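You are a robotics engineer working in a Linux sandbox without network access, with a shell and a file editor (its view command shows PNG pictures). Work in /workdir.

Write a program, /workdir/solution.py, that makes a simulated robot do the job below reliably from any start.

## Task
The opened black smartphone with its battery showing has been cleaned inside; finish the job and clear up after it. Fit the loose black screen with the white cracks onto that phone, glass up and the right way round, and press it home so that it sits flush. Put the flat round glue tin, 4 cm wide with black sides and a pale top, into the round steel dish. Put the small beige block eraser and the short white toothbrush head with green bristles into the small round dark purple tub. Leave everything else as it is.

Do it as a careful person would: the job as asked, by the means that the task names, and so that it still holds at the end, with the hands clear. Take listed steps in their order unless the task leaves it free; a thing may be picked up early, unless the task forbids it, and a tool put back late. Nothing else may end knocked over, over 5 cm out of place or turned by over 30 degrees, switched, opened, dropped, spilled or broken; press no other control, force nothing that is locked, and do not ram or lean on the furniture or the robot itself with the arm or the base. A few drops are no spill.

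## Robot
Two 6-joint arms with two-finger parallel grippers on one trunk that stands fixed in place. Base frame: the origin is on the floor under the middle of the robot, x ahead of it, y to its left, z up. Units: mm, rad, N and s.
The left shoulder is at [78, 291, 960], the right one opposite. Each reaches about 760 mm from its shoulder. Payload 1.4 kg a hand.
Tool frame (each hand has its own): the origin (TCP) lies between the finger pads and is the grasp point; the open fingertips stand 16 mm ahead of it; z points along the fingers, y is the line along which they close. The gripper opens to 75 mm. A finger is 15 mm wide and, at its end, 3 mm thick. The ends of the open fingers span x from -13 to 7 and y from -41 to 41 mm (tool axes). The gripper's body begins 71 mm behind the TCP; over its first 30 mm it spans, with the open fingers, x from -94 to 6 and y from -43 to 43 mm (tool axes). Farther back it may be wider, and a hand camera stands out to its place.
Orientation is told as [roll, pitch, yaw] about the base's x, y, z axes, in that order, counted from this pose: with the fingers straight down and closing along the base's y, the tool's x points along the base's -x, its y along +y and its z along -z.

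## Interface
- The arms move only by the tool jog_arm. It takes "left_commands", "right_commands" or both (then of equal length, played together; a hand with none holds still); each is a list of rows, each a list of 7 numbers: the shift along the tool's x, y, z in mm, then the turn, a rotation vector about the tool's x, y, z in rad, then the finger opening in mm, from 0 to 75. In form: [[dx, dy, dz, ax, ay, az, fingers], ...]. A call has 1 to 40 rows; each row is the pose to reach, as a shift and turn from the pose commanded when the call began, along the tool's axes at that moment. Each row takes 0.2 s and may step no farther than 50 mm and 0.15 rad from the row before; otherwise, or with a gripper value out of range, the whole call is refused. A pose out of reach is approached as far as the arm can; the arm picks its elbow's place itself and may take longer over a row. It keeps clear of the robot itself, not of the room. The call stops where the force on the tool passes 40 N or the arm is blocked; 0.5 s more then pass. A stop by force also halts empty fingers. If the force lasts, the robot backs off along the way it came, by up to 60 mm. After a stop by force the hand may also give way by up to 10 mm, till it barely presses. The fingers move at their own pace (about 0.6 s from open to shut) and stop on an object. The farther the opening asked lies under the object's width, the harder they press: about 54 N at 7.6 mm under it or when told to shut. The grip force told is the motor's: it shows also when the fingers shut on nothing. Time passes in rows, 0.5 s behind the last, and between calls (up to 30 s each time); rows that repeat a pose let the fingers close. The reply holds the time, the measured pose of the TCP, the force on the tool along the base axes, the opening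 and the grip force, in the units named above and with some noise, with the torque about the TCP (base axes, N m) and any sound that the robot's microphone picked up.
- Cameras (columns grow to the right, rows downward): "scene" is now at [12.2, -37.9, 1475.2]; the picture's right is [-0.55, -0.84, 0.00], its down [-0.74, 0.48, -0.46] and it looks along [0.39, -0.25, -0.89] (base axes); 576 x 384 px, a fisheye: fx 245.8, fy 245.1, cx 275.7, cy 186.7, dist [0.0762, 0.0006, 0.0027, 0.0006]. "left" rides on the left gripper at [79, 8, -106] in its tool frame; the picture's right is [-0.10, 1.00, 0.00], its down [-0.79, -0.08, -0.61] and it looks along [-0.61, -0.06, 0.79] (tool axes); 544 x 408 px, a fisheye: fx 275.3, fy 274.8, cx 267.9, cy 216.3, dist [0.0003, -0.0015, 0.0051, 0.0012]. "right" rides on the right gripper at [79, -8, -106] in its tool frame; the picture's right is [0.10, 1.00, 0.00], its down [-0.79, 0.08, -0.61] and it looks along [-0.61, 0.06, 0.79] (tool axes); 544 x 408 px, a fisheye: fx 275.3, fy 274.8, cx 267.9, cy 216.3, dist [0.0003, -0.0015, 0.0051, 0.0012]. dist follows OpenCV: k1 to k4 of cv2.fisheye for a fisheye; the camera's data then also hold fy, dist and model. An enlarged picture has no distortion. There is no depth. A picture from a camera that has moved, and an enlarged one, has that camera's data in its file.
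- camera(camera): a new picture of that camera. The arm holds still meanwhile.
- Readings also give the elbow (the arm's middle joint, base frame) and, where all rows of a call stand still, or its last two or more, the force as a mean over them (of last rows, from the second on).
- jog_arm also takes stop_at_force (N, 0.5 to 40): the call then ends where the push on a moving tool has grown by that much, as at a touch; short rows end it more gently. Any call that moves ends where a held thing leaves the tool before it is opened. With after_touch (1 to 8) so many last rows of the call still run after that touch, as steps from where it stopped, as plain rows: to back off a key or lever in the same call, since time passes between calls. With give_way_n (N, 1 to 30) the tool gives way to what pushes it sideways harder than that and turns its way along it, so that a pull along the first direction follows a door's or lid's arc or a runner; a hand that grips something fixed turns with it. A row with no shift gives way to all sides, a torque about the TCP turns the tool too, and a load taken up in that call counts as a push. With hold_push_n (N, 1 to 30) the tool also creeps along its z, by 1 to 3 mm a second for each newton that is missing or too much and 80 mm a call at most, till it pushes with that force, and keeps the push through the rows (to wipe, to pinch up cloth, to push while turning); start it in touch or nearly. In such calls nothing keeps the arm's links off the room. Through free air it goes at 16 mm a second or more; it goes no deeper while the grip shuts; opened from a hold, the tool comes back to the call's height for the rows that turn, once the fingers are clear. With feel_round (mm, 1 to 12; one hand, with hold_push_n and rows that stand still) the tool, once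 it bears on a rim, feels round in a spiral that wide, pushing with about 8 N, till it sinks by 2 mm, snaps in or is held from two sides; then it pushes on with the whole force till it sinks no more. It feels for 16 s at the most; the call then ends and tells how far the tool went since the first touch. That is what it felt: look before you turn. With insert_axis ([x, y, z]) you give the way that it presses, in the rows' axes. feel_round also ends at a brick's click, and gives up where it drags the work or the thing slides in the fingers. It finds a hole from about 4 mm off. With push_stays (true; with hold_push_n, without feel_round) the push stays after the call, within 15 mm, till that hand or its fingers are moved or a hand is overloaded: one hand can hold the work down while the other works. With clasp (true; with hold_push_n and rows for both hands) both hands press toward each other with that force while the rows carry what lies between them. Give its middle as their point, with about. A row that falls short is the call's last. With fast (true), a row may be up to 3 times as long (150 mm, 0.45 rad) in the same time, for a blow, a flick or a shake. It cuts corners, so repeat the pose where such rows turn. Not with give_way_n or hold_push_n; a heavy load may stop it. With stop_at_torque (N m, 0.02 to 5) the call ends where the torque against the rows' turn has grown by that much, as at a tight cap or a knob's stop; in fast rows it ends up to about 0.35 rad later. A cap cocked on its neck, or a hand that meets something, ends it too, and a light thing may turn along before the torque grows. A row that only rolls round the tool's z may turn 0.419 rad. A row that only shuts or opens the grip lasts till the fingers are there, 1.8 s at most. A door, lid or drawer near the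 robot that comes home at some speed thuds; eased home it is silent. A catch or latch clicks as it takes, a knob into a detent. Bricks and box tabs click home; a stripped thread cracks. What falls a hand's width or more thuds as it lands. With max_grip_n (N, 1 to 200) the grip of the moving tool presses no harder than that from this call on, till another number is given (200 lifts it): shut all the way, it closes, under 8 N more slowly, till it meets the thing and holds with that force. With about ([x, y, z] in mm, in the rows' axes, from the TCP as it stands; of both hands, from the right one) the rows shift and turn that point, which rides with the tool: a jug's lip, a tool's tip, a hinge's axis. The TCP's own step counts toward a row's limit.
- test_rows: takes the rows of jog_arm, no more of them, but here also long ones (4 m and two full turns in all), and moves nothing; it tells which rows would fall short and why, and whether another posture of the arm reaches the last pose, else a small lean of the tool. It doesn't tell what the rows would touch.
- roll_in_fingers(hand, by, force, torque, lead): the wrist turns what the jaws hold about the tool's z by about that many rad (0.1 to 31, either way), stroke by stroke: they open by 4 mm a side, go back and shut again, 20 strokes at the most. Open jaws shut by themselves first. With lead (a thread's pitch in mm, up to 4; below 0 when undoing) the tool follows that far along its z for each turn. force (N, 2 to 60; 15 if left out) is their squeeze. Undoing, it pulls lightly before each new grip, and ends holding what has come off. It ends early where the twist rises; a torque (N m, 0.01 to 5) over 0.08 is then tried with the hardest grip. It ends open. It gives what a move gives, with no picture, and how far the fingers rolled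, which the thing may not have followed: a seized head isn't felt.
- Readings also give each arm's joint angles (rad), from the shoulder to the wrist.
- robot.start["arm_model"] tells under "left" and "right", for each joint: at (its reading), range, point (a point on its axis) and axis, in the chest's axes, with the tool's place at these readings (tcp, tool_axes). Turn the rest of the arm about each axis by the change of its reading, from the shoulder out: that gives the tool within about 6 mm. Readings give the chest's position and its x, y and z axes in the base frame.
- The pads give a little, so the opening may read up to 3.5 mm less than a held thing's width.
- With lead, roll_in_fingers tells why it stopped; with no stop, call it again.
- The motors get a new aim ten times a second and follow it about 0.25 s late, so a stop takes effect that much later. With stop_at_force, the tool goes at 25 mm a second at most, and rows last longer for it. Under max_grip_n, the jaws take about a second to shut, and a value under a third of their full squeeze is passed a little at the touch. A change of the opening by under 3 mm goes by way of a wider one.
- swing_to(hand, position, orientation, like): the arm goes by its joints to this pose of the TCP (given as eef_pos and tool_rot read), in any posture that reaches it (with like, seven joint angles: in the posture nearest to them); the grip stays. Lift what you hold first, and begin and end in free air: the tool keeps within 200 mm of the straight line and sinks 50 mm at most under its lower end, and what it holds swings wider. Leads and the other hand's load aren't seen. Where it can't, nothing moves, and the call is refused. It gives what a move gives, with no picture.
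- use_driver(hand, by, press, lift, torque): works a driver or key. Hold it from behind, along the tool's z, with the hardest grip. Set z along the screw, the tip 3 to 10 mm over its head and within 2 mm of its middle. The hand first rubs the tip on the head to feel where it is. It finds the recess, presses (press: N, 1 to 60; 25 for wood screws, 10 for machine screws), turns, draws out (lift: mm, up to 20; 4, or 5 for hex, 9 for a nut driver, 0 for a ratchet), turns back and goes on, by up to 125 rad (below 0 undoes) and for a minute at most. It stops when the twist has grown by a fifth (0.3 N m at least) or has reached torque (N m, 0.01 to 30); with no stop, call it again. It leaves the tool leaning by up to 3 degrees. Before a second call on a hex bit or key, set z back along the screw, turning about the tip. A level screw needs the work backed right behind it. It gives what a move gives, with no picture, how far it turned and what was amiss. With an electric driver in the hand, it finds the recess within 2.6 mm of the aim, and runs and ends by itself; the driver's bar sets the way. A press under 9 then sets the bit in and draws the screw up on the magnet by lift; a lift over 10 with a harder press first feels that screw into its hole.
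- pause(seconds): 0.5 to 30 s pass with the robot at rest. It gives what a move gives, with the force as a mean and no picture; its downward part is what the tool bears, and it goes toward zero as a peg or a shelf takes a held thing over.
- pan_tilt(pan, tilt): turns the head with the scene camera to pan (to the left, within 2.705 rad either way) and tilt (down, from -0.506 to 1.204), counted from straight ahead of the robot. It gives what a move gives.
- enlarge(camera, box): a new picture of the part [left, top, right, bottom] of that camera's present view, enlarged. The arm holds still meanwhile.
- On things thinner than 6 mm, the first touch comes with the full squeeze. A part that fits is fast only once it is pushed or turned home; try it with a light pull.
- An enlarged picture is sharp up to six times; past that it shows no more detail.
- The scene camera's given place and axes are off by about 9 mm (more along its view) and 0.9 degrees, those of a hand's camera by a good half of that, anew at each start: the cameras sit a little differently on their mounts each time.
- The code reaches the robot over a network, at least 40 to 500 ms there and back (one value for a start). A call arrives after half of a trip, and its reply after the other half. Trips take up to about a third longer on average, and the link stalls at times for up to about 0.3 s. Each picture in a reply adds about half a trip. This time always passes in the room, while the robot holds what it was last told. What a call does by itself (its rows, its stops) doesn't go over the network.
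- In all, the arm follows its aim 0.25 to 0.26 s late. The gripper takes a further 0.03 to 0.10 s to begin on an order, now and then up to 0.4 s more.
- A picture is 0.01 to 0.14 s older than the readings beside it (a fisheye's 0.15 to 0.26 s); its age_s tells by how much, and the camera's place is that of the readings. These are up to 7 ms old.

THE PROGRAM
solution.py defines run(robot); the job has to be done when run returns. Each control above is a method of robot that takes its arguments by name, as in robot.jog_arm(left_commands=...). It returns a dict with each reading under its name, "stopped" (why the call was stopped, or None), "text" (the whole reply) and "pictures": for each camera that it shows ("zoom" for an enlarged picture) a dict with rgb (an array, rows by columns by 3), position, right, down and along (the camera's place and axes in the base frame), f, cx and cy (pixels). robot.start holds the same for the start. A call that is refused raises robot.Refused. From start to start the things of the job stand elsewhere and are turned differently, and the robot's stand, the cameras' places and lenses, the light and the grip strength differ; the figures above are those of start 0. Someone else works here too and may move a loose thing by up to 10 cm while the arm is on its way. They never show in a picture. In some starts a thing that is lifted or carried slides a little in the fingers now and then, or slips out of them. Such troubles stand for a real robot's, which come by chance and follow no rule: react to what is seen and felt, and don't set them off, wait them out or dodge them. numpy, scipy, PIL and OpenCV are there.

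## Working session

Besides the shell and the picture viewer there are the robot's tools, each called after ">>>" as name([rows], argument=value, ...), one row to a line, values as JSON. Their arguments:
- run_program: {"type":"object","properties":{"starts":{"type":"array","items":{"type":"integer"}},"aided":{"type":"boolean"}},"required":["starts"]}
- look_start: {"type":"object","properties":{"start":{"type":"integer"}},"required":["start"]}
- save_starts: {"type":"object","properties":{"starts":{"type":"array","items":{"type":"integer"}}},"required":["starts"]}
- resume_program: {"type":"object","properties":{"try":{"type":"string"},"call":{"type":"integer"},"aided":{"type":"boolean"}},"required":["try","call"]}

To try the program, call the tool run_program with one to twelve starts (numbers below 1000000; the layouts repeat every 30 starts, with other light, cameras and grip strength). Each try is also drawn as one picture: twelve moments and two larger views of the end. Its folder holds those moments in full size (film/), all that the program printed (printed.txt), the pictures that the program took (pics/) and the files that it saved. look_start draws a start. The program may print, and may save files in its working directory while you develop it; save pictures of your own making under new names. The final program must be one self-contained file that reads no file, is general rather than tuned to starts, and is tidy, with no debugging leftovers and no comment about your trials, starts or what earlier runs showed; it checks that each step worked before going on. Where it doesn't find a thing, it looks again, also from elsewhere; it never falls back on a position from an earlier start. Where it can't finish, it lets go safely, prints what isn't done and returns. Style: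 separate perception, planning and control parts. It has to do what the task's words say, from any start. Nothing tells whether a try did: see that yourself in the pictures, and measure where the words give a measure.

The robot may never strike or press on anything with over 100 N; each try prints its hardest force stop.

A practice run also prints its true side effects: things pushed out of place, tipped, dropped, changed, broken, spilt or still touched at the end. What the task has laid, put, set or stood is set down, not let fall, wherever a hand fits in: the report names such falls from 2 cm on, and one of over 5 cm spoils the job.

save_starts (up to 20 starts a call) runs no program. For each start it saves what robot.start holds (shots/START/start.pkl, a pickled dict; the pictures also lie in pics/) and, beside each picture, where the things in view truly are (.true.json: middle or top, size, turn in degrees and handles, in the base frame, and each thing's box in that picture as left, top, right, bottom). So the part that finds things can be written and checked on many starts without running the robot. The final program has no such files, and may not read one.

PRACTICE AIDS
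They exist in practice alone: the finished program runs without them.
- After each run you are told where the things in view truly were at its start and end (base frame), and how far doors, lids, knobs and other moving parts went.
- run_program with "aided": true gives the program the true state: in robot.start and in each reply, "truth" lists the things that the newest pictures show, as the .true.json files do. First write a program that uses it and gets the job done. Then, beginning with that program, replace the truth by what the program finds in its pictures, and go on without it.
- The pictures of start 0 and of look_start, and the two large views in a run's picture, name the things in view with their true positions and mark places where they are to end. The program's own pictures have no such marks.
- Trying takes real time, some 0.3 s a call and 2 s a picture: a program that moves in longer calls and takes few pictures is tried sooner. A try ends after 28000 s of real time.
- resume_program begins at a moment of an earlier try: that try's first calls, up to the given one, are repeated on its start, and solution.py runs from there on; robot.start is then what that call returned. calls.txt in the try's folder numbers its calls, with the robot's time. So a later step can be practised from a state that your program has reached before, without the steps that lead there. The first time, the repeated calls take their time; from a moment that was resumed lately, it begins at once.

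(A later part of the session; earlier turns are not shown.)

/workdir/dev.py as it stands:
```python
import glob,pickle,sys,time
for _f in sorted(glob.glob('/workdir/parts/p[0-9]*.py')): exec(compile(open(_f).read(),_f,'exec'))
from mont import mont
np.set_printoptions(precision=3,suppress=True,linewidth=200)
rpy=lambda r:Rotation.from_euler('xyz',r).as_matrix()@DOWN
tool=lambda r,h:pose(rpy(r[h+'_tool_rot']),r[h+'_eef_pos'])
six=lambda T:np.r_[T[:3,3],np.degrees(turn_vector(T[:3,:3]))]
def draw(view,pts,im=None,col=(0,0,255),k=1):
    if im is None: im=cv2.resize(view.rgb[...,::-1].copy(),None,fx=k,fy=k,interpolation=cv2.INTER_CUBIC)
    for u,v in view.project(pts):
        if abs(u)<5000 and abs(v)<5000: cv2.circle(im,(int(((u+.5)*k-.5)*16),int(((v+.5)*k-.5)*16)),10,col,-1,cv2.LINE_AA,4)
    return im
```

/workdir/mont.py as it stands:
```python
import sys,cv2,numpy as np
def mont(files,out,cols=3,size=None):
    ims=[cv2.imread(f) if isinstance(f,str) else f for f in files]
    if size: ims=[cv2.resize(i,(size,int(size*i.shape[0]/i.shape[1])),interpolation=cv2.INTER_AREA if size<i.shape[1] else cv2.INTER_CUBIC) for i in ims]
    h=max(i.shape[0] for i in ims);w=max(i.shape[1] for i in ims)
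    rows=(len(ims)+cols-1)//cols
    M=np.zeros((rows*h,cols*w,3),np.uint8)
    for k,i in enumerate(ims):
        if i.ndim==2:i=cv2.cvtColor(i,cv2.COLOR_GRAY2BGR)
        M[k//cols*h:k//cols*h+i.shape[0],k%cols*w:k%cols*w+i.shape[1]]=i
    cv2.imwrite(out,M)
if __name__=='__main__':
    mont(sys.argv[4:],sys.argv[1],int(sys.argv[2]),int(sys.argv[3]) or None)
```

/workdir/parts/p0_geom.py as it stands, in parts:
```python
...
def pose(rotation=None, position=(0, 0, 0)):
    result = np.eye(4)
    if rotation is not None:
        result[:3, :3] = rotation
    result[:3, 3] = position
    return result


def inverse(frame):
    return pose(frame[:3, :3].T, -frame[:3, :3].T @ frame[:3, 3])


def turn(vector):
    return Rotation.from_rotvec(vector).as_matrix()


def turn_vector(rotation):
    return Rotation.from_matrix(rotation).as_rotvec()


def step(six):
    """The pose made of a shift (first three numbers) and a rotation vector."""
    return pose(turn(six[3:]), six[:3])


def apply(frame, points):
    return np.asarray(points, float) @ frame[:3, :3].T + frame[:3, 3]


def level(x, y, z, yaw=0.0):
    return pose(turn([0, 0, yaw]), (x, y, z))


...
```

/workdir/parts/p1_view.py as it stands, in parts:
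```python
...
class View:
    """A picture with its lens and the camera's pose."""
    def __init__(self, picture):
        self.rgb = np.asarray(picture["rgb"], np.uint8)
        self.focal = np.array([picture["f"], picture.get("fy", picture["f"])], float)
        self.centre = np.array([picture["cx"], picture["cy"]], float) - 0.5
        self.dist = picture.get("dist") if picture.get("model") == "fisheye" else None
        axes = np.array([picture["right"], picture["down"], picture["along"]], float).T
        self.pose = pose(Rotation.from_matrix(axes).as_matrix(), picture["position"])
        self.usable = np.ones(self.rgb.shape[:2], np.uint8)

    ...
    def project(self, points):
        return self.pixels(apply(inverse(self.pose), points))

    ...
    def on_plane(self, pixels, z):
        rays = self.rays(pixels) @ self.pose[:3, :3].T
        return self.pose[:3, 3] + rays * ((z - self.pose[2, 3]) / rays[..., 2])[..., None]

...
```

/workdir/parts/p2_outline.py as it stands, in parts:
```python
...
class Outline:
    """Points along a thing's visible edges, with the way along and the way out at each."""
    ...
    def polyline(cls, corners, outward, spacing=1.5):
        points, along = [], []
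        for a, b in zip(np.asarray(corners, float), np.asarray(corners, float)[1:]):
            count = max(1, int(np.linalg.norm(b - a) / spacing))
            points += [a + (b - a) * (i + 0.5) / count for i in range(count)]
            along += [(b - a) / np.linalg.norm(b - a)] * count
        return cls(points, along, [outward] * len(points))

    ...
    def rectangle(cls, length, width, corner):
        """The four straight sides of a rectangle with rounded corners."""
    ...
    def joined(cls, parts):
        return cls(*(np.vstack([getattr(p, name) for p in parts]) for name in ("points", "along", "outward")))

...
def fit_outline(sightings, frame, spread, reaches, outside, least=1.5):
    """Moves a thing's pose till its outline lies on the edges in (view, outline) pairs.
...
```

View /workdir/v/a.png

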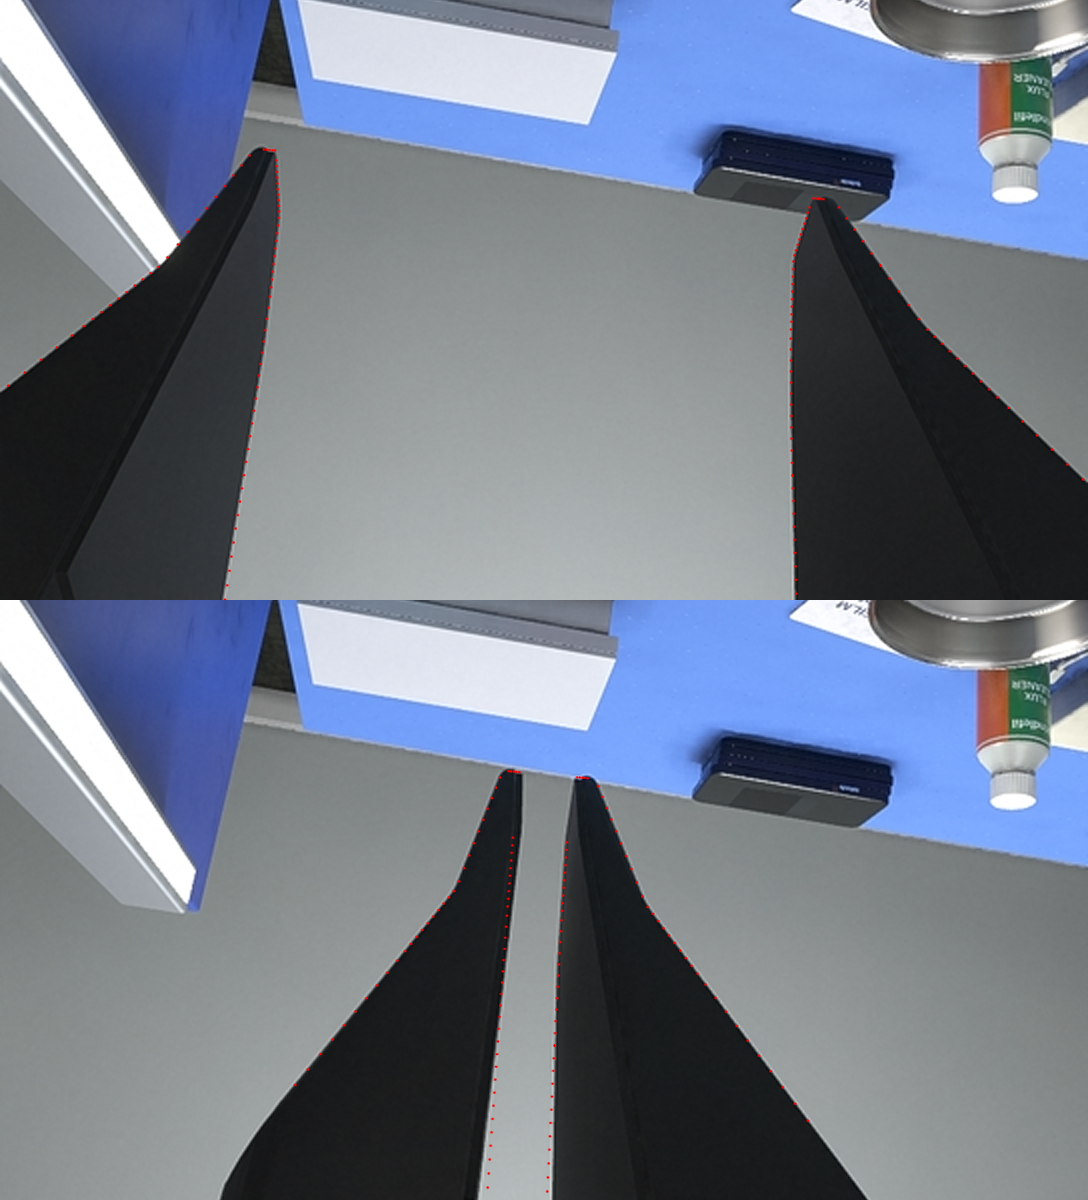

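```bash
cd /workdir; cat >> parts/p1_view.py <<'E'


class Plan:
    """The bench as seen from straight above: views laid out on the level plane at height z."""

    def __init__(self, views, centre, half, z, grain):
        self.z, self.grain = z, grain
        half = np.broadcast_to(half, 2)
        self.origin = np.asarray(centre[:2], float) - half
        columns, rows = np.round(2 * half / grain).astype(int)
        points = self.places(np.stack(np.meshgrid(np.arange(columns), np.arange(rows)), axis=-1))
        total, weights = np.zeros((rows, columns, 3), np.float32), np.zeros((rows, columns), np.float32)
        for view in views:
            pixels = view.project(points).astype(np.float32)
            inside = cv2.distanceTransform(np.pad(view.usable, 1), cv2.DIST_L2, 3)[1:-1, 1:-1]
            weight = cv2.remap(np.clip(inside - 2, 0, 25), pixels, None, cv2.INTER_LINEAR)
            span = np.median(np.linalg.norm(np.diff(pixels, axis=1), axis=2)[weight[:, 1:] > 0]) if weight[:, 1:].any() else 0
            rgb = cv2.GaussianBlur(view.rgb, (0, 0), 0.4 * span) if span > 1.3 else view.rgb
            total += cv2.remap(rgb, pixels, None, cv2.INTER_LINEAR) * weight[..., None]
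            weights += weight
        self.seen = weights > 0
        self.rgb = total / np.maximum(weights, 1e-6)[..., None]

    def places(self, cells):
        flat = self.origin + np.asarray(cells, float) * self.grain
        return np.concatenate([flat, np.full(flat.shape[:-1] + (1,), self.z)], axis=-1)

    def cells(self, points):
        return (np.asarray(points, float)[..., :2] - self.origin) / self.grain
E
cat > parts/p3_locate.py <<'E'


# ======================================================================
# Perception: where a hand truly is
# ======================================================================

MAT = 763.0
CLUTTER = MAT + 2.0

# Silhouette of a finger in the tool's axes: (x, z) along the back edge of its
# pad, and (thickness, z) along the outer edge of its front.
FINGER_BACK = [(-4.8, 16), (-12.7, 8), (-22.5, -5), (-32.0, -20), (-42.0, -35)]
FINGER_SIDE = [(2.9, 14), (7.6, -12.9), (12.5, -25), (20.8, -45)]
FINGER_FRONT, FINGER_END, FINGER_BEVEL = 7.0, 16.0, 0.45


def finger_outline(opening):
    parts = []
    for side in (1, -1):
        pad = side * (opening / 2 + FINGER_BEVEL)
        back = [(FINGER_FRONT - 2, pad, FINGER_END)] + [(x, pad, z) for x, z in FINGER_BACK]
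        outer = [(FINGER_FRONT, side * (opening / 2 + y), z) for y, z in FINGER_SIDE]
        end = [(FINGER_FRONT - 1.05, side * (opening / 2 + y), FINGER_END) for y in (0.3, 2.2)]
        parts += [Outline.polyline(back, (0, -side, 0)), Outline.polyline(outer, (0, side, 0)),
                  Outline.polyline(end, (0, 0, 1), 0.3)]
    return Outline.joined(parts)


def blank(view, points, margin=4):
    """Marks the hull of points, given in the camera's axes, as not showing the bench."""
    edges = np.vstack([np.linspace(a, b, 6) for a in points for b in points])
    if view.dist is None:
        edges = edges[edges[:, 2] > 8]
    hull = cv2.convexHull(np.clip(view.pixels(edges), -5000, 5000).astype(np.int32))
    cv2.fillConvexPoly(view.usable, hull, 0)
    cv2.polylines(view.usable, [hull], True, 0, max(1, int(margin * view.focal[0] / 140)))


def blank_gripper(view, mount, opening):
    """Blanks the fingers and the gripper's body in a hand camera's view; mount is the camera in the tool."""
    solids = [[(x, y, z) for x in (-94, 6) for y in (-75, 75) for z in (-68, -90)]]
    for side in (1, -1):
        for thickness, low, back, high in ((3, 16, -24, -13), (8, -13, -80, -70)):
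            wide = 8 if high > -20 else 32
            solids.append([(x, side * (opening / 2 + y), low) for x in (7, -13 if low > 0 else -28) for y in (0, thickness)]
                          + [(x, side * (opening / 2 + y), high) for x in (7, back - 4) for y in (0, wide)])
    for solid in solids:
        blank(view, apply(inverse(mount), solid))
    if view.dist is not None:
        height, width = view.usable.shape
        u, v = np.meshgrid(np.arange(width), np.arange(height))
        view.usable[np.hypot(u - view.centre[0], v - view.centre[1]) > view.focal[0]] = 0


def flattened(plan):
    """A plan's colours with slow changes of light taken out."""
    seen = plan.seen.astype(np.float32)
    root = np.sqrt(plan.rgb + 4) * seen[..., None]
    mean = cv2.GaussianBlur(root, (0, 0), 6 / plan.grain) / (cv2.GaussianBlur(seen, (0, 0), 6 / plan.grain) + 1e-4)[..., None]
    return cv2.GaussianBlur((root - mean) * seen[..., None], (0, 0), 0.7)


class BenchMap:
    """The head camera's plan of the bench, against which hand cameras find their true pose."""

    GRAIN = 0.7

    def __init__(self, views, centre, half):
        self.eye = views[0].pose[:3, 3]
        self.plan = Plan(views, centre, half, CLUTTER, self.GRAIN)
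        self.detail = flattened(self.plan)

    def _matches(self, view, reach, patch, count):
        """Pairs of a pixel in the view and the place on the map that looks the same."""
        ahead = view.pose[:3, 3] + 0.4 * (view.pose[2, 3] - MAT) * view.pose[:3, 2]
        local = Plan([view], ahead, min(260, 130 + 0.6 * (view.pose[2, 3] - MAT)), CLUTTER, self.GRAIN)
        detail = flattened(local)
        half, reach = int(patch / self.GRAIN), int(reach / self.GRAIN) + 1
        clear = cv2.erode(local.seen.astype(np.uint8), np.ones((2 * half + 3,) * 2, np.uint8), borderValue=0)
        corners = cv2.goodFeaturesToTrack(detail.sum(axis=2), count, 0.002, 0.8 * half, mask=clear, blockSize=half)
        pixels, places = [], []
        for u, v in np.zeros((0, 2), int) if corners is None else corners.reshape(-1, 2).astype(int):
            place = local.places((u, v))
            a, b = np.round(self.plan.cells(place)).astype(int)
            left, top = max(a - half - reach, 0), max(b - half - reach, 0)
            window = self.detail[top:max(b + half + reach + 1, 0), left:max(a + half + reach + 1, 0)]
            if min(window.shape[:2]) < 2 * half + 4:
                continue
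            score = cv2.matchTemplate(window, detail[v - half:v + half + 1, u - half:u + half + 1], cv2.TM_CCOEFF_NORMED)
            j, i = np.unravel_index(np.argmax(score), score.shape)
            if score[j, i] < 0.55 or not (0 < i < score.shape[1] - 1 and 0 < j < score.shape[0] - 1):
                continue
            near = score[j - 1:j + 2, i - 1:i + 2]
            slope = np.array([near[1, 2] - near[1, 0], near[2, 1] - near[0, 1]]) / 2
            twist = (near[2, 2] - near[2, 0] - near[0, 2] + near[0, 0]) / 4
            bend = np.array([[near[1, 2] - 2 * near[1, 1] + near[1, 0], twist],
                             [twist, near[2, 1] - 2 * near[1, 1] + near[0, 1]]])
            if np.linalg.eigvalsh(bend)[1] > -0.004:
                continue
            cell = np.array([left + i + half, top + j + half]) - np.clip(np.linalg.solve(bend, slope), -1, 1)
            pixels.append(view.project(place))
            places.append(self.plan.places(cell))
        return np.array(pixels).reshape(-1, 2), np.array(places).reshape(-1, 3)

    def _misses(self, camera, rays, places):
        """How far matches miss across their line of parallax, and the height that explains the rest."""
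        rays = rays @ camera[:3, :3].T
        slopes = rays[:, :2] / rays[:, 2:]
        miss = camera[:2, 3] + slopes * (CLUTTER - camera[2, 3]) - places[:, :2]
        parallax = (places[:, :2] - self.eye[:2]) / (CLUTTER - self.eye[2]) - slopes
        size = np.linalg.norm(parallax, axis=1) + 1e-6
        across = (miss[:, 0] * parallax[:, 1] - miss[:, 1] * parallax[:, 0]) / size
        return across, np.sum(miss * parallax, axis=1) / size, size

    def locate(self, view):
        """Corrects a hand view's pose; tells how many matches agree with it."""
        start, agreeing = view.pose.copy(), 0
        spread = np.array([20, 20, 20, 0.08, 0.08, 0.08])
        for reach, patch, noise in ((42, 16, 2.0), (9, 10, 0.7), (6, 7, 0.3)):
            pixels, places = self._matches(view, reach, patch, 120 if reach > 10 else 300)
            if reach > 10 and len(pixels) >= 8:
                seen = view.on_plane(pixels, CLUTTER)[:, :2]
                _, keep = cv2.estimateAffine2D(seen, places[:, :2].copy(), ransacReprojThreshold=5.0)
                pixels, places = pixels[keep.ravel() > 0], places[keep.ravel() > 0]
            if len(pixels) < 8:
                view.pose = start
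                return 0
            rays = view.rays(pixels)

            def scaled(six):
                across, along, size = self._misses(start @ step(six), rays, places)
                return np.r_[across / noise, along / np.hypot(noise, 2.5 * size), six / spread]

            guess = inverse(start) @ view.pose
            fit = least_squares(scaled, np.r_[guess[:3, 3], turn_vector(guess[:3, :3])], x_scale=spread, loss="soft_l1")
            fit = least_squares(scaled, fit.x, x_scale=spread, loss="cauchy")
            view.pose = start @ step(fit.x)
            agreeing = int(np.sum(np.abs(fit.fun[:-6]).reshape(2, -1).max(axis=0) < 2))
        self.last = (pixels, places, self._misses(view.pose, rays, places))
        return agreeing
E
cat >> dev.py <<'E'
def calib(log,h):
    vs=[]
    for hh,r,z in log['fing']:
        if hh==h:
            v=View(z);v.pose=vs[0][0].pose if vs else inverse(tool(r,h))@v.pose
            if r[h+'_width']>30: vs.append((v,finger_outline(r[h+'_width'])))
    F,sh=fit_outline(vs,np.eye(4),np.array([5,5,5,.007,.007,.007]),(12,7,3,1.5,.8),brightness)
    return inverse(F)@vs[0][0].pose,sh
E
cat > t4.py <<'E'
from dev import *
PH=Outline.rectangle(158,72,10)
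ims=[]
for s in (0,4,25):
    log=pickle.load(open(f'runs/009_start{s}/log.pkl','rb'))
    tr={t['name']:t for t in log['truth']};c=tr['cracked phone']['centre']
    tiles=[View(t) for t in log['tiles']]
    t0=time.time();M=BenchMap(tiles,(510,0),(230,260));print('map',time.time()-t0)
    P0,sh=fit_outline([(v,PH) for v in tiles],level(c[0],c[1],770,np.radians(-93)),np.array([15,15,1e-3,1e-5,1e-5,.1]),(18,10,5,2),cyanness);print('phone in map',six(P0),sh)
    mounts={h:calib(log,h) for h in ('left','right')}
    print({h:(six(m)[:3],sh) for h,(m,sh) in mounts.items()})
    for n,h,r,p,z in log['hand']:
        v=View(p);m=mounts[h][0];v.pose=tool(r,h)@m;blank_gripper(v,m,75)
        t0=time.time();k=M.locate(v)
        Tt=v.pose@inverse(m);Tr=tool(r,h)
        a,b,sz=M.last[2];ok=(np.abs(a)<.6)&(sz>.25)
        print(s,n,k,len(a),'dp',Tt[:3,3]-Tr[:3,3],'dR',np.degrees(turn_vector(Tt[:3,:3]@Tr[:3,:3].T)),'med across %.2f'%np.median(np.abs(a)),'h pct',np.percentile((b/sz)[ok],[10,25,50,75,90]).round(1),'%.1fs'%(time.time()-t0))
        if n in('pair','screen','tin'):
            P,sh=fit_outline([(v,PH)],P0,np.array([5,5,5,.05,.05,.05]),(4,2,1),cyanness);print('      phone',six(inverse(P0)@P),sh)
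        if s==4 and n in ('pair','eraser','tin','dish'):
            im=v.rgb[...,::-1].copy();im[v.usable==0]//=2;im[v.usable==0,2]+=60
            for px,aa in zip(M.last[0],a): cv2.circle(im,tuple(px.astype(int)),2,(0,255,0) if abs(aa)<.6 else (0,0,255),-1)
            ims.append(im)
mont(ims,'v/a.png',2)
E
time python3 t4.py
```

```text
map 0.23202228546142578
phone in map [457.637 -36.311 770.      0.     -0.    -93.596] 0.5659411011523687
{'left': (array([  80.492,    4.754, -105.843]), 0.9822485207100592), 'right': (array([  68.875,   -6.908, -103.434]), 0.9254658385093167)}Traceback (most recent call last):
  File "/workdir/t4.py", line 14, in <module>
    t0=time.time();k=M.locate(v)
                     ~~~~~~~~^^^
  File "/workdir/parts/p3_locate.py", line 123, in locate
    _, keep = cv2.estimateAffine2D(seen, places[:, :2].copy(), ransacReprojThreshold=5.0)
              ~~~~~~~~~~~~~~~~~~~~^^^^^^^^^^^^^^^^^^^^^^^^^^^^^^^^^^^^^^^^^^^^^^^^^^^^^^^
cv2.error: OpenCV(4.12.0) /io/opencv/modules/calib3d/src/ptsetreg.cpp:1022: error: (-215:Assertion failed) count >= 0 && to.checkVector(2) == count in function 'estimateAffine2D'


real	0m1.697s
user	0m1.519s
sys	0m0.223s
```

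View /workdir/v/a.png

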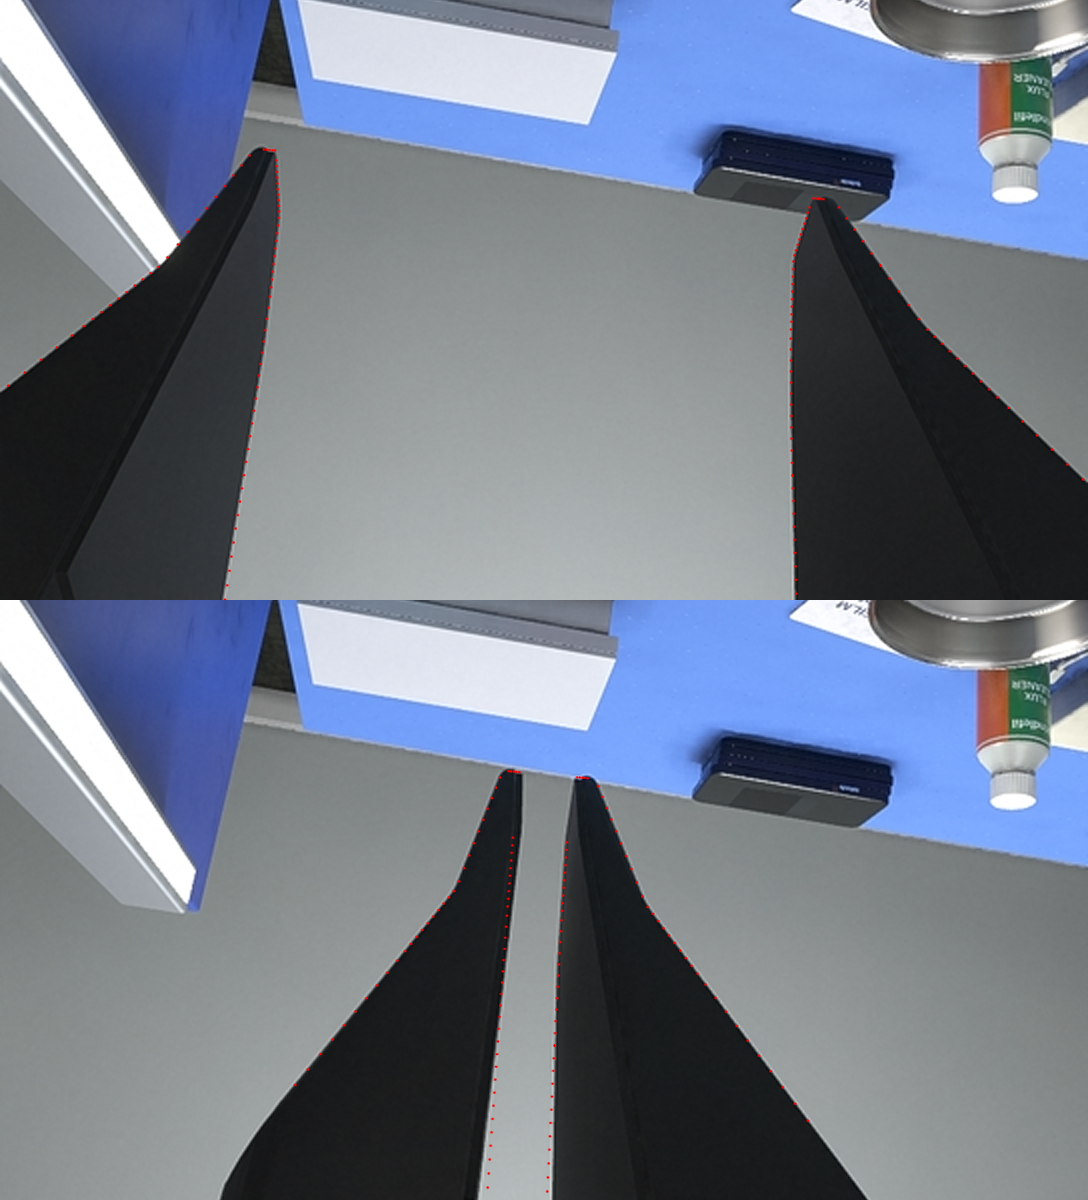

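```bash
cd /workdir; sed -i 's/seen = view.on_plane(pixels, CLUTTER)\[:, :2\]$/seen = view.on_plane(pixels, CLUTTER)[:, :2].copy()/' parts/p3_locate.py; time python3 t4.py
```

```text
map 0.207763671875
phone in map [457.637 -36.311 770.      0.     -0.    -93.596] 0.5659411011523687
{'left': (array([  80.492,    4.754, -105.843]), 0.9822485207100592), 'right': (array([  68.875,   -6.908, -103.434]), 0.9254658385093167)}
0 pair 164 192 dp [-0.991 15.088 -0.49 ] dR [ 1.071 -2.601  3.195] med across 0.15 h pct [-3.  -1.9  0.5  0.9  2.7] 1.2s
      phone [ 2.057 -0.008  1.05   1.372 -0.539  0.091] 1.0
0 screen 102 126 dp [-0.196 13.096 -2.745] dR [ 1.103 -2.923  3.147] med across 0.12 h pct [-1.7 -1.2 -0.3  1.1  1.4] 0.8s
      phone [-3.281 -1.407  0.995  0.584 -0.576 -0.315] 0.7845303867403315
0 eraser 144 190 dp [-2.046  9.362  3.927] dR [-0.417 -2.795  2.925] med across 0.19 h pct [-2.3 -1.2 -0.3  2.4  4.2] 1.1s
0 tub 91 139 dp [-4.287 13.844  0.569] dR [ 0.644 -3.26   2.913] med across 0.28 h pct [-2.9 -1.4 -0.2  1.   2.3] 1.0s
0 tin 138 201 dp [-1.839  9.796 -0.314] dR [ 1.603 -0.714  0.735] med across 0.20 h pct [-1.9 -1.2  0.6  1.   1.8] 1.0s
      phone [-2.173 -2.365 -0.134  0.932  0.298 -0.086] 0.9953703703703703
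0 brush 148 218 dp [-0.382  8.941 -0.64 ] dR [ 1.416 -0.447  0.528] med across 0.22 h pct [-2.  -1.3 -0.1  1.2  5.6] 1.1s
0 dish 99 134 dp [-1.082  6.379 -2.122] dR [1.268 0.041 0.78 ] med across 0.27 h pct [-1.8 -1.1 -0.2  0.6  2.8] 0.8s
map 0.1809253692626953
phone in map [ 458.84  -112.85   770.      -0.      -0.     -92.253] 0.5821371610845295
{'left': (array([  76.237,    6.814, -102.291]), 1.0), 'right': (array([  81.82 ,  -10.119, -108.299]), 0.9473684210526315)}
4 pair 157 202 dp [ 9.093 -7.189 -5.774] dR [-1.519 -2.619  5.338] med across 0.16 h pct [-4.2 -3.   0.1  1.1  3.2] 1.2s
      phone [-1.777  4.844 -5.469  0.903 -1.481 -0.838] 0.9955555555555555
4 screen 126 168 dp [ 10.098 -11.454  -5.571] dR [-0.613 -3.158  5.757] med across 0.22 h pct [-1.5 -0.9  0.3  1.3  2.4] 0.9s
      phone [-2.233  4.115 -2.04  -1.076 -0.518 -0.394] 1.0
4 eraser 130 168 dp [  4.584 -13.548   0.343] dR [-3.043 -2.084  4.697] med across 0.19 h pct [-2.4 -1.3 -0.5  2.6  4.6] 1.0s
4 tub 111 160 dp [  6.979 -13.808  -4.374] dR [-2.035 -3.872  4.465] med across 0.24 h pct [-3.7 -1.  -0.1  1.3  2.4] 1.1s
4 tin 133 203 dp [  2.947 -24.371  -2.949] dR [ 0.809 -2.988  0.786] med across 0.26 h pct [-2.2 -1.4  0.7  1.2  2.6] 1.1s
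      phone [-3.137 -0.372  0.041  1.371  1.291  1.407] 0.9357798165137615
4 brush 166 239 dp [  1.811 -25.277  -6.415] dR [ 0.215 -2.537  0.488] med across 0.29 h pct [-3.1 -2.1  0.   1.9  4.7] 1.1s
4 dish 81 111 dp [ -2.094 -24.424  -2.396] dR [ 0.569 -2.304  1.506] med across 0.25 h pct [-2.3 -1.3 -0.3  1.2  3.6] 0.8s
map 0.17174959182739258
phone in map [407.115   8.368 770.     -0.     -0.    -93.182] 0.6476868327402135
{'left': (array([  71.995,    4.89 , -100.584]), 0.9875776397515528), 'right': (array([  81.658,   -9.388, -113.107]), 0.9540229885057471)}
25 pair 155 203 dp [-5.567 11.228 -4.886] dR [ 0.053 -2.793 -2.587] med across 0.23 h pct [-3.4 -2.1  0.3  1.   2.7] 1.1s
      phone [-1.782  1.565 -3.282  1.07  -1.258 -0.269] 1.0
25 screen 121 149 dp [-4.306  8.28  -4.547] dR [ 0.976 -2.884 -2.702] med across 0.18 h pct [-1.9 -1.   0.2  1.5  1.7] 0.8s
      phone [-1.881  0.433 -0.876 -0.171 -0.417 -0.443] 0.9943181818181818
25 eraser 131 201 dp [-3.3   10.914  0.017] dR [ 1.62  -2.629 -2.485] med across 0.31 h pct [-1.9 -1.1 -0.6  1.4  3.9] 1.1s
25 tub 70 116 dp [-4.859  9.87  -6.767] dR [ 1.827 -3.239 -2.845] med across 0.37 h pct [-2.7 -1.3 -0.1  0.5  2. ] 0.8s
25 tin 139 214 dp [-0.694 -1.422  0.168] dR [-0.153 -3.028  1.524] med across 0.22 h pct [-2.2 -1.3  0.3  0.7  2. ] 1.0s
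      phone [-0.547  2.502 -4.612  1.564 -0.286 -0.404] 0.9903846153846154
25 brush 134 207 dp [-1.561 -2.706 -3.339] dR [ 0.206 -2.535  1.31 ] med across 0.23 h pct [-2.4 -1.8  0.3  1.3  5.8] 1.0s
25 dish 85 119 dp [-5.142 -2.696  1.425] dR [-0.286 -2.182  1.627] med across 0.23 h pct [-2.6 -1.5  0.   1.6  3.1] 1.0s
real	0m22.896s
user	0m22.741s
sys	0m0.462s
```

```bash
cd /workdir; cat > t5.py <<'E'
from dev import *
import copy
PH=Outline.rectangle(158,72,10)
def box_outline(frame,eye,L,W,H,c):
    o=Outline.rectangle(L,W,c);e=apply(inverse(frame),eye)
    o.points[np.sum((e-o.points)*o.outward,1)>0,2]=-H
    return o
for s in (0,4,25):
    log=pickle.load(open(f'runs/009_start{s}/log.pkl','rb'))
    tr={t['name']:t for t in log['truth']};c=tr['cracked phone']['centre']
    tiles=[View(t) for t in log['tiles']]
    M=BenchMap(tiles,(510,0),(230,260));H0=tiles[0].pose.copy()
    mounts={h:calib(log,h) for h in ('left','right')}
    obs=[]
    for n,h,r,p,z in log['hand']:
        v=View(p);m=mounts[h][0];v.pose=tool(r,h)@m;blank_gripper(v,m,75);M.locate(v)
        px,pl,(a,b,sz)=M.last;ok=np.abs(a)<1.2
        d=apply(inverse(H0),pl[ok]);obs.append((n,h,v,px[ok],d/d[:,2:]))
    def res(x,lens):
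        Hd=pose(turn([x[0],x[1],0])@H0[:3,:3],H0[:3,3]);out=[]
        for i,(n,h,v,px,d) in enumerate(obs):
            w=copy.copy(v);k=5 if h=='left' else 9
            if lens:
                w.focal=v.focal*(1+x[k]);w.centre=v.centre+x[k+1:k+3]*275;w.dist=v.dist+[x[k+3],0,0,0]
                d=d*[1+x[2],1+x[2],1]*np.c_[np.ones((len(d),2))*(1+x[3]*np.sum(d[:,:2]**2,1,keepdims=True)),np.ones(len(d))]
            rr=d@Hd[:3,:3].T;pl=Hd[:3,3]+rr*((CLUTTER-Hd[2,3])/rr[:,2:])
            a,b,sz=M._misses(v.pose@step(x[13+6*i:19+6*i]),w.rays(px),pl)
            out+=[a/.25,b/np.hypot(.25,2.5*sz)]
        out.append(x[:13]/0.02)
        return np.concatenate(out)
    for lens in (0,1):
        x0=np.zeros(13+6*len(obs));c0=np.sum(np.log1p(res(x0,0)**2))/2
        f=least_squares(res,x0,args=(lens,),loss='cauchy',x_scale='jac',max_nfev=30)
        sd=np.sqrt(np.diag(np.linalg.pinv(f.jac.T@f.jac)))
        print(s,'lens',lens,'cost %.0f -> %.0f'%(c0,f.cost),'tilt deg',np.degrees(f.x[:2]),np.degrees(sd[:2]),'lens%',100*f.x[2:13] if lens else '', 100*sd[2:13] if lens else '')
        x=f.x
        if lens: continue
        for t in tiles:t.pose=pose(turn([x[0],x[1],0])@H0[:3,:3],H0[:3,3])
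        P0=level(c[0],c[1],770,np.radians(-93));o=box_outline(P0,H0[:3,3],158,72,7,10)
        P0,sh=fit_outline([(v,o) for v in tiles],P0,np.array([15,15,1e-3,1e-5,1e-5,.1]),(25,18,10,5,2),cyanness);print('   phone in map',six(P0),sh)
        P1,sh=fit_outline([(v,o) for v in tiles],P0,np.array([15,15,15,.02,.02,.1]),(2,1.5),cyanness);print('   free',six(inverse(P0)@P1),sh)
        for i,(n,h,v,px,d) in enumerate(obs):
            if n in('pair','screen','tin'):
                w=copy.copy(v);w.pose=v.pose@step(x[13+6*i:19+6*i])
                P,sh=fit_outline([(w,box_outline(P0,w.pose[:3,3],158,72,7,10))],P0,np.array([5,5,5,.05,.05,.05]),(4,2,1),cyanness);print('      phone',n,six(inverse(P0)@P),sh)
E
time python3 t5.py
```

```text
0 lens 0 cost 672 -> 656 tilt deg [ 0.53  -0.239] [0.114 0.129] lens%  
   phone in map [460.693 -29.495 770.      0.     -0.    -93.223] 0.6619718309859155
   free [ 1.191 -6.165 10.718  0.328  0.6   -0.207] 0.9743589743589743
      phone pair [ 2.469  0.678  1.666  1.473 -0.091 -0.331] 1.0
      phone screen [-2.706  1.204 -0.486 -0.243 -0.127 -0.738] 0.7790055248618785
      phone tin [ 0.263  0.836 -1.762  0.499  0.723 -0.056] 0.9819004524886877
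0 lens 1 cost 672 -> 15 tilt deg [1.108 1.251] [4.832 5.792] lens% [-98.367 -25.184   0.     12.607   0.198   0.632  -5.517   1.695   6.369   9.813   1.776] [ 1.163 67.555  2.    13.242  2.022  2.303  7.074  6.152 24.278 18.746  4.558]
4 lens 0 cost 767 -> 674 tilt deg [ 1.588 -0.309] [0.109 0.13 ] lens%  
   phone in map [466.138 -93.332 770.     -0.      0.    -92.957] 0.6480891719745223
   free [ -0.148   7.539 -13.3     0.057   0.502  -0.02 ] 1.0
      phone pair [-2.14   0.994 -5.31   0.978 -0.014 -0.213] 0.9955555555555555
      phone screen [-2.358  1.644 -3.938 -1.129  0.44  -0.1  ] 1.0
      phone tin [ 1.601  3.646 -5.675  0.354  0.758  0.239] 1.0
4 lens 1 cost 767 -> 72 tilt deg [-1.951  1.185] [0.904 0.987] lens% [-88.966 -32.737  -0.     11.344  -0.502   2.049  -4.457   3.803   8.009   9.584   2.559] [ 1.628 12.876  2.     2.324  1.954  3.559  1.288  3.292  5.1    6.117  0.935]
25 lens 0 cost 701 -> 677 tilt deg [ 0.73  -0.198] [0.128 0.138] lens%  
   phone in map [410.591  17.802 770.     -0.      0.    -93.607] 0.7801418439716312
   free [-1.415  5.061 -9.199  0.506  0.547  0.444] 0.9982300884955753
      phone pair [-1.509  1.529 -3.368  0.821 -0.428  0.156] 1.0
      phone screen [-1.561  2.719 -3.234 -1.332  0.056 -0.108] 0.9885714285714285
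      phone tin [ 1.447  3.739 -5.389  0.924  0.519  0.456] 0.9523809523809523
25 lens 1 cost 701 -> 47 tilt deg [2.012 3.614] [1.457 1.601] lens% [-92.641 -43.789   0.     13.329   2.991   0.323  -4.74    6.164  11.863  12.168   1.746] [ 1.434 13.658  2.     3.121  7.312  2.028  1.625  5.242  7.729  8.346  1.556]
real	0m34.576s
user	0m46.827s
sys	0m0.499s
```

```bash
cd /workdir; cat > t6.py <<'E'
from dev import *
import copy
def pairs(v,z):
    H,W=z.rgb.shape[:2];g=np.stack(np.meshgrid(np.arange(W),np.arange(H)),-1)
    px=v.pixels(z.rays(g)).astype(np.float32)
    a=cv2.remap(cv2.cvtColor(v.rgb,cv2.COLOR_RGB2GRAY),px,None,cv2.INTER_CUBIC);b=cv2.GaussianBlur(cv2.cvtColor(z.rgb,cv2.COLOR_RGB2GRAY),(0,0),1.0)
    c=cv2.goodFeaturesToTrack(a,300,.02,12)
    d,st,_=cv2.calcOpticalFlowPyrLK(a,b,c,None,winSize=(31,31),maxLevel=2)
    c=c.reshape(-1,2);d=d.reshape(-1,2);ok=(st.ravel()>0)&(c.min(1)>20)&(c.max(1)<W-20)
    return v.pixels(z.rays(c[ok])),z.rays(d[ok])
for s in (0,4,25):
    log=pickle.load(open(f'runs/009_start{s}/log.pkl','rb'))
    for h in ('left','right','scene'):
        if h=='scene': v=View(log['scene']);L=[pairs(v,View(t)) for t in log['tiles']]
        else: L=[pairs(v:=View(p),View(z)) for n,hh,r,p,z in log['hand'] if hh==h]
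        px=np.vstack([a for a,b in L]);ry=np.vstack([b for a,b in L])
        def res(x):
            w=copy.copy(v);w.focal=v.focal*(1+x[0]);w.centre=v.centre+x[1:3];w.dist=v.dist+[x[3],0,0,0]
            return (w.pixels(ry)-px).ravel()
        f=least_squares(res,np.zeros(4),loss='cauchy',f_scale=.2,x_scale='jac')
        print(s,h,len(px),np.median(np.abs(res(np.zeros(4)))),np.median(np.abs(f.fun)),f.x*[100,1,1,100])
E
time python3 t6.py
python3 - <<'E'
s=open('/workdir/t5.py').read()
s=s.replace("            out+=[a/.25,b/np.hypot(.25,2.5*sz)]","            k_=1/(1+x[2]) if lens else 1;out+=[k_*a/.25,k_*b/np.hypot(.25,2.5*sz)]").replace("out.append(x[:13]/0.02)","out.append(x[:13]/np.r_[.02,.02,1e-5,1e-5,1e-5,[.02]*8])")
s=s.replace("if lens: continue","if not lens: continue").replace("w=copy.copy(v);w.pose=v.pose@step(x[13+6*i:19+6*i])","w=copy.copy(v);w.pose=v.pose@step(x[13+6*i:19+6*i]);k=5 if h=='left' else 9;w.focal=v.focal*(1+x[k]);w.centre=v.centre+x[k+1:k+3]*275;w.dist=v.dist+[x[k+3],0,0,0]")
open('/workdir/t5.py','w').write(s)
E
python3 t5.py
```

```text
0 left 612 0.24250044725326347 0.19298076893910832 [ 0.043 -0.132 -0.162 -0.324]
0 right 709 0.2290147267623439 0.17586166284534954 [ 0.005 -0.197 -0.198 -0.218]
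0 scene 1039 0.27616507093266307 0.25180842550214777 [ 0.309 -0.104 -0.094 -3.363]
4 left 692 0.21687888647221598 0.16944971443014367 [ 0.015 -0.153 -0.141 -0.208]
4 right 748 0.23588049183314297 0.1428367444647165 [-0.005 -0.234 -0.183 -0.163]
4 scene 978 0.38292601022632766 0.37349948418940215 [ 0.187 -0.092 -0.094 -3.266]
25 left 508 0.2186174845365798 0.14229662002219357 [ 0.054 -0.201 -0.169 -0.353]
25 right 822 0.2549694807118783 0.1820010359770663 [-0.037 -0.199 -0.206 -0.007]
25 scene 826 0.20833732259541193 0.20075552525109686 [ 0.155 -0.054 -0.032 -1.242]
0 lens 0 cost 672 -> 656 tilt deg [ 0.53  -0.239] [0.114 0.129] lens%  
0 lens 1 cost 672 -> 643 tilt deg [ 0.792 -0.03 ] [0.146 0.14 ] lens% [-0.     0.    -0.    -0.969  1.378 -0.605  0.304 -0.533 -1.475 -1.454 -0.335] [0.001 0.001 0.001 0.301 0.689 0.478 0.18  0.446 0.657 0.591 0.161]
   phone in map [457.204 -26.328 770.      0.     -0.    -93.413] 0.737516005121639
   free [ 1.106 -5.242  9.04   0.109  0.833 -0.027] 0.9743589743589743
      phone pair [ 2.197  0.838  0.829  1.048  0.431 -0.091] 1.0
      phone screen [-2.875  1.433 -1.125 -0.438  0.236 -0.452] 0.7790055248618785
      phone tin [ 0.428  1.239 -2.439  0.602  0.42  -0.355] 0.958904109589041
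4 lens 0 cost 767 -> 674 tilt deg [ 1.588 -0.309] [0.109 0.13 ] lens%  
4 lens 1 cost 767 -> 666 tilt deg [ 1.733 -0.144] [0.136 0.145] lens% [-0.    -0.    -0.    -0.808  0.472 -0.564  0.185 -0.547 -1.522 -1.664 -0.169] [0.001 0.001 0.001 0.289 0.658 0.488 0.166 0.376 0.579 0.675 0.141]
   phone in map [463.344 -91.485 770.     -0.      0.    -93.063] 0.589171974522293
   free [ -0.209   8.044 -14.469  -0.154   0.535   0.026] 1.0
      phone pair [-2.445  0.98  -5.938  0.756  0.278 -0.1  ] 0.9955357142857143
      phone screen [-2.589  1.726 -4.578 -1.174  0.489 -0.039] 1.0
      phone tin [ 1.744  3.852 -6.048  0.323  0.554  0.082] 1.0
25 lens 0 cost 701 -> 677 tilt deg [ 0.73  -0.198] [0.128 0.138] lens%  
25 lens 1 cost 701 -> 669 tilt deg [1.106 0.086] [0.166 0.16 ] lens% [ 0.    -0.     0.    -0.826  0.722 -1.108  0.175  1.07   0.086  0.032 -0.503] [0.001 0.001 0.001 0.313 0.799 0.674 0.182 0.446 0.653 0.598 0.165]
   phone in map [405.897  22.353 770.     -0.      0.    -93.788] 0.6985815602836879
   free [ -1.716   6.164 -10.961   0.216   0.855   0.597] 0.9964601769911504
      phone pair [-1.868  1.993 -4.208  0.491  0.146  0.37 ] 1.0
      phone screen [-1.925  3.294 -3.843 -1.508  0.297  0.044] 0.9885714285714285
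      phone tin [ 1.269  3.97  -5.284  0.484  0.384  0.448] 0.9523809523809523
real	0m1.824s
user	0m1.977s
sys	0m0.201s
```

```bash
cd /workdir; python3 - <<'E'
s=open('parts/p1_view.py').read()
s=s.replace("""        self.centre = np.array([picture["cx"], picture["cy"]], float) - 0.5
        self.dist = picture.get("dist") if picture.get("model") == "fisheye" else None
""","""        self.dist = picture.get("dist") if picture.get("model") == "fisheye" else None
        self.centre = np.array([picture["cx"], picture["cy"]], float) - (0 if self.dist is None else 0.5)
""")
open('parts/p1_view.py','w').write(s)
E
cat >> dev.py <<'E'
def box_outline(frame,eye,L,W,H,c):
    o=Outline.rectangle(L,W,c);e=apply(inverse(frame),eye)
    o.points[np.sum((e-o.points)*o.outward,1)>0,2]=-H
    return o
E
cat > t7.py <<'E'
from dev import *
log=pickle.load(open('runs/008_start0/log.pkl','rb'))
m=pose(None,(0,0,0))
P=level(459,-44-10,770,np.radians(-96));prev=None;E=[]
for i,(q,r0,r,z) in enumerate(log['play']):
    v=View(z);Tr=tool(r,'right')
    if i==0:
        m=inverse(Tr)@v.pose;m[:3,3]=[68.9,-6.9,-103.4]
    v.pose=Tr@m;blank_gripper(v,m,75)
    for rs in ([(16,12,8,4),(4,2)] if i==0 else [])+[(4,2,1,.6)]:
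        P,sh=fit_outline([(v,box_outline(P,v.pose[:3,3],158,72,7,10))],P,np.array([9,9,9,.1,.1,.1]),rs,cyanness)
    Tt=level(459,-44,770,np.radians(-93))@inverse(P)@Tr
    tip=lambda T:apply(T,[0,0,16])
    e=np.r_[tip(Tt)-tip(Tr),np.degrees(turn_vector(Tt[:3,:3]@Tr[:3,:3].T))];E.append(e)
    if prev is not None and i<24: print(i,'%.2f'%sh,'true-read',e.round(2),' step read',(tip(Tr)-prev[0]).round(1),'true',(tip(Tt)-prev[1]).round(1))
    prev=(tip(Tr),tip(Tt))
print(np.std(E,0))
cv2.imwrite('v/a.png',draw(v,apply(P,box_outline(P,v.pose[:3,3],158,72,7,10).points),k=1.5))
E
python3 t7.py
```

```text
1 1.00 true-read [ 2.59  7.79 -1.98  0.7  -2.47  3.54]  step read [ 0.6 -0.   0. ] true [ 0.5  0.1 -0. ]
2 1.00 true-read [ 2.62  7.76 -1.98  0.69 -2.5   3.59]  step read [-1.  -0.6  0.2] true [-0.9 -0.7  0.2]
3 1.00 true-read [ 2.71  7.78 -1.99  0.68 -2.56  3.52]  step read [-0.1  0.   0.2] true [-0.   0.   0.2]
4 1.00 true-read [ 2.84  7.68 -2.34  0.8  -2.52  3.54]  step read [-7.6 -1.4 -3.1] true [-7.5 -1.5 -3.5]
5 1.00 true-read [ 2.51  7.93 -2.4   0.79 -2.54  3.56]  step read [-0.5 -0.9  0.3] true [-0.9 -0.7  0.2]
6 1.00 true-read [ 2.16  8.35 -2.23  0.69 -2.48  3.66]  step read [1.4 0.6 0.9] true [1.1 1.  1.1]
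7 1.00 true-read [ 2.24  8.44 -2.36  0.77 -2.56  3.65]  step read [0.9 0.6 1.4] true [1.  0.7 1.3]
8 1.00 true-read [ 1.89  9.83 -2.69  0.95 -2.58  3.82]  step read [-10.3 -10.4  -1.2] true [-10.7  -9.   -1.5]
9 1.00 true-read [ 2.09  9.55 -2.68  0.94 -2.61  3.8 ]  step read [-0.5 -0.1 -0.4] true [-0.3 -0.4 -0.4]
10 1.00 true-read [ 2.15  9.43 -2.83  0.89 -2.58  3.81]  step read [-1.5 -0.9 -2.1] true [-1.5 -1.  -2.2]
11 1.00 true-read [ 2.14  9.46 -2.79  0.85 -2.67  3.8 ]  step read [-0.1 -0.2  0. ] true [-0.1 -0.2  0. ]
12 1.00 true-read [ 2.17  9.26 -2.37  0.96 -2.61  3.85]  step read [ 4.6  0.2 -7.7] true [ 4.6 -0.  -7.3]
13 1.00 true-read [ 2.22  9.16 -2.37  0.95 -2.59  3.83]  step read [ 0.   0.  -0.1] true [ 0.1 -0.1 -0.1]
14 1.00 true-read [ 2.44  8.84 -2.45  0.91 -2.61  3.72]  step read [ 0.   0.4 -0.1] true [ 0.2  0.1 -0.2]
15 1.00 true-read [ 2.59  8.59 -2.55  0.84 -2.57  3.71]  step read [-0.8 -0.3 -0.6] true [-0.7 -0.6 -0.7]
16 1.00 true-read [ 1.96  9.34 -2.3   0.91 -2.46  3.83]  step read [ 9.1 -6.3 -0.3] true [ 8.4 -5.5 -0.1]
17 1.00 true-read [ 1.92  9.13 -2.08  1.05 -2.44  3.82]  step read [ 0.5 -0.3 -0.2] true [ 0.5 -0.5  0. ]
18 1.00 true-read [ 2.12  9.06 -2.06  0.97 -2.46  3.87]  step read [-0.3 -0.2  0.4] true [-0.1 -0.3  0.4]
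19 1.00 true-read [ 1.97  8.98 -2.32  0.99 -2.52  3.86]  step read [ 0.5 -0.3  0.4] true [ 0.3 -0.4  0.1]
20 1.00 true-read [ 3.17  7.18 -2.48  0.74 -2.61  3.59]  step read [ 0.2 12.6  9.5] true [ 1.4 10.8  9.3]
21 1.00 true-read [ 2.67  7.66 -2.28  0.83 -2.57  3.71]  step read [ 0.9 -0.   0.4] true [0.4 0.5 0.6]
22 1.00 true-read [ 2.63  7.99 -2.32  0.77 -2.58  3.68]  step read [0.8 0.5 0.2] true [0.7 0.8 0.2]
23 1.00 true-read [ 2.45  8.17 -2.22  0.81 -2.61  3.79]  step read [ 0.3 -0.1  0.1] true [0.1 0.1 0.2]
[0.439 0.702 0.302 0.122 0.054 0.11 ]
```

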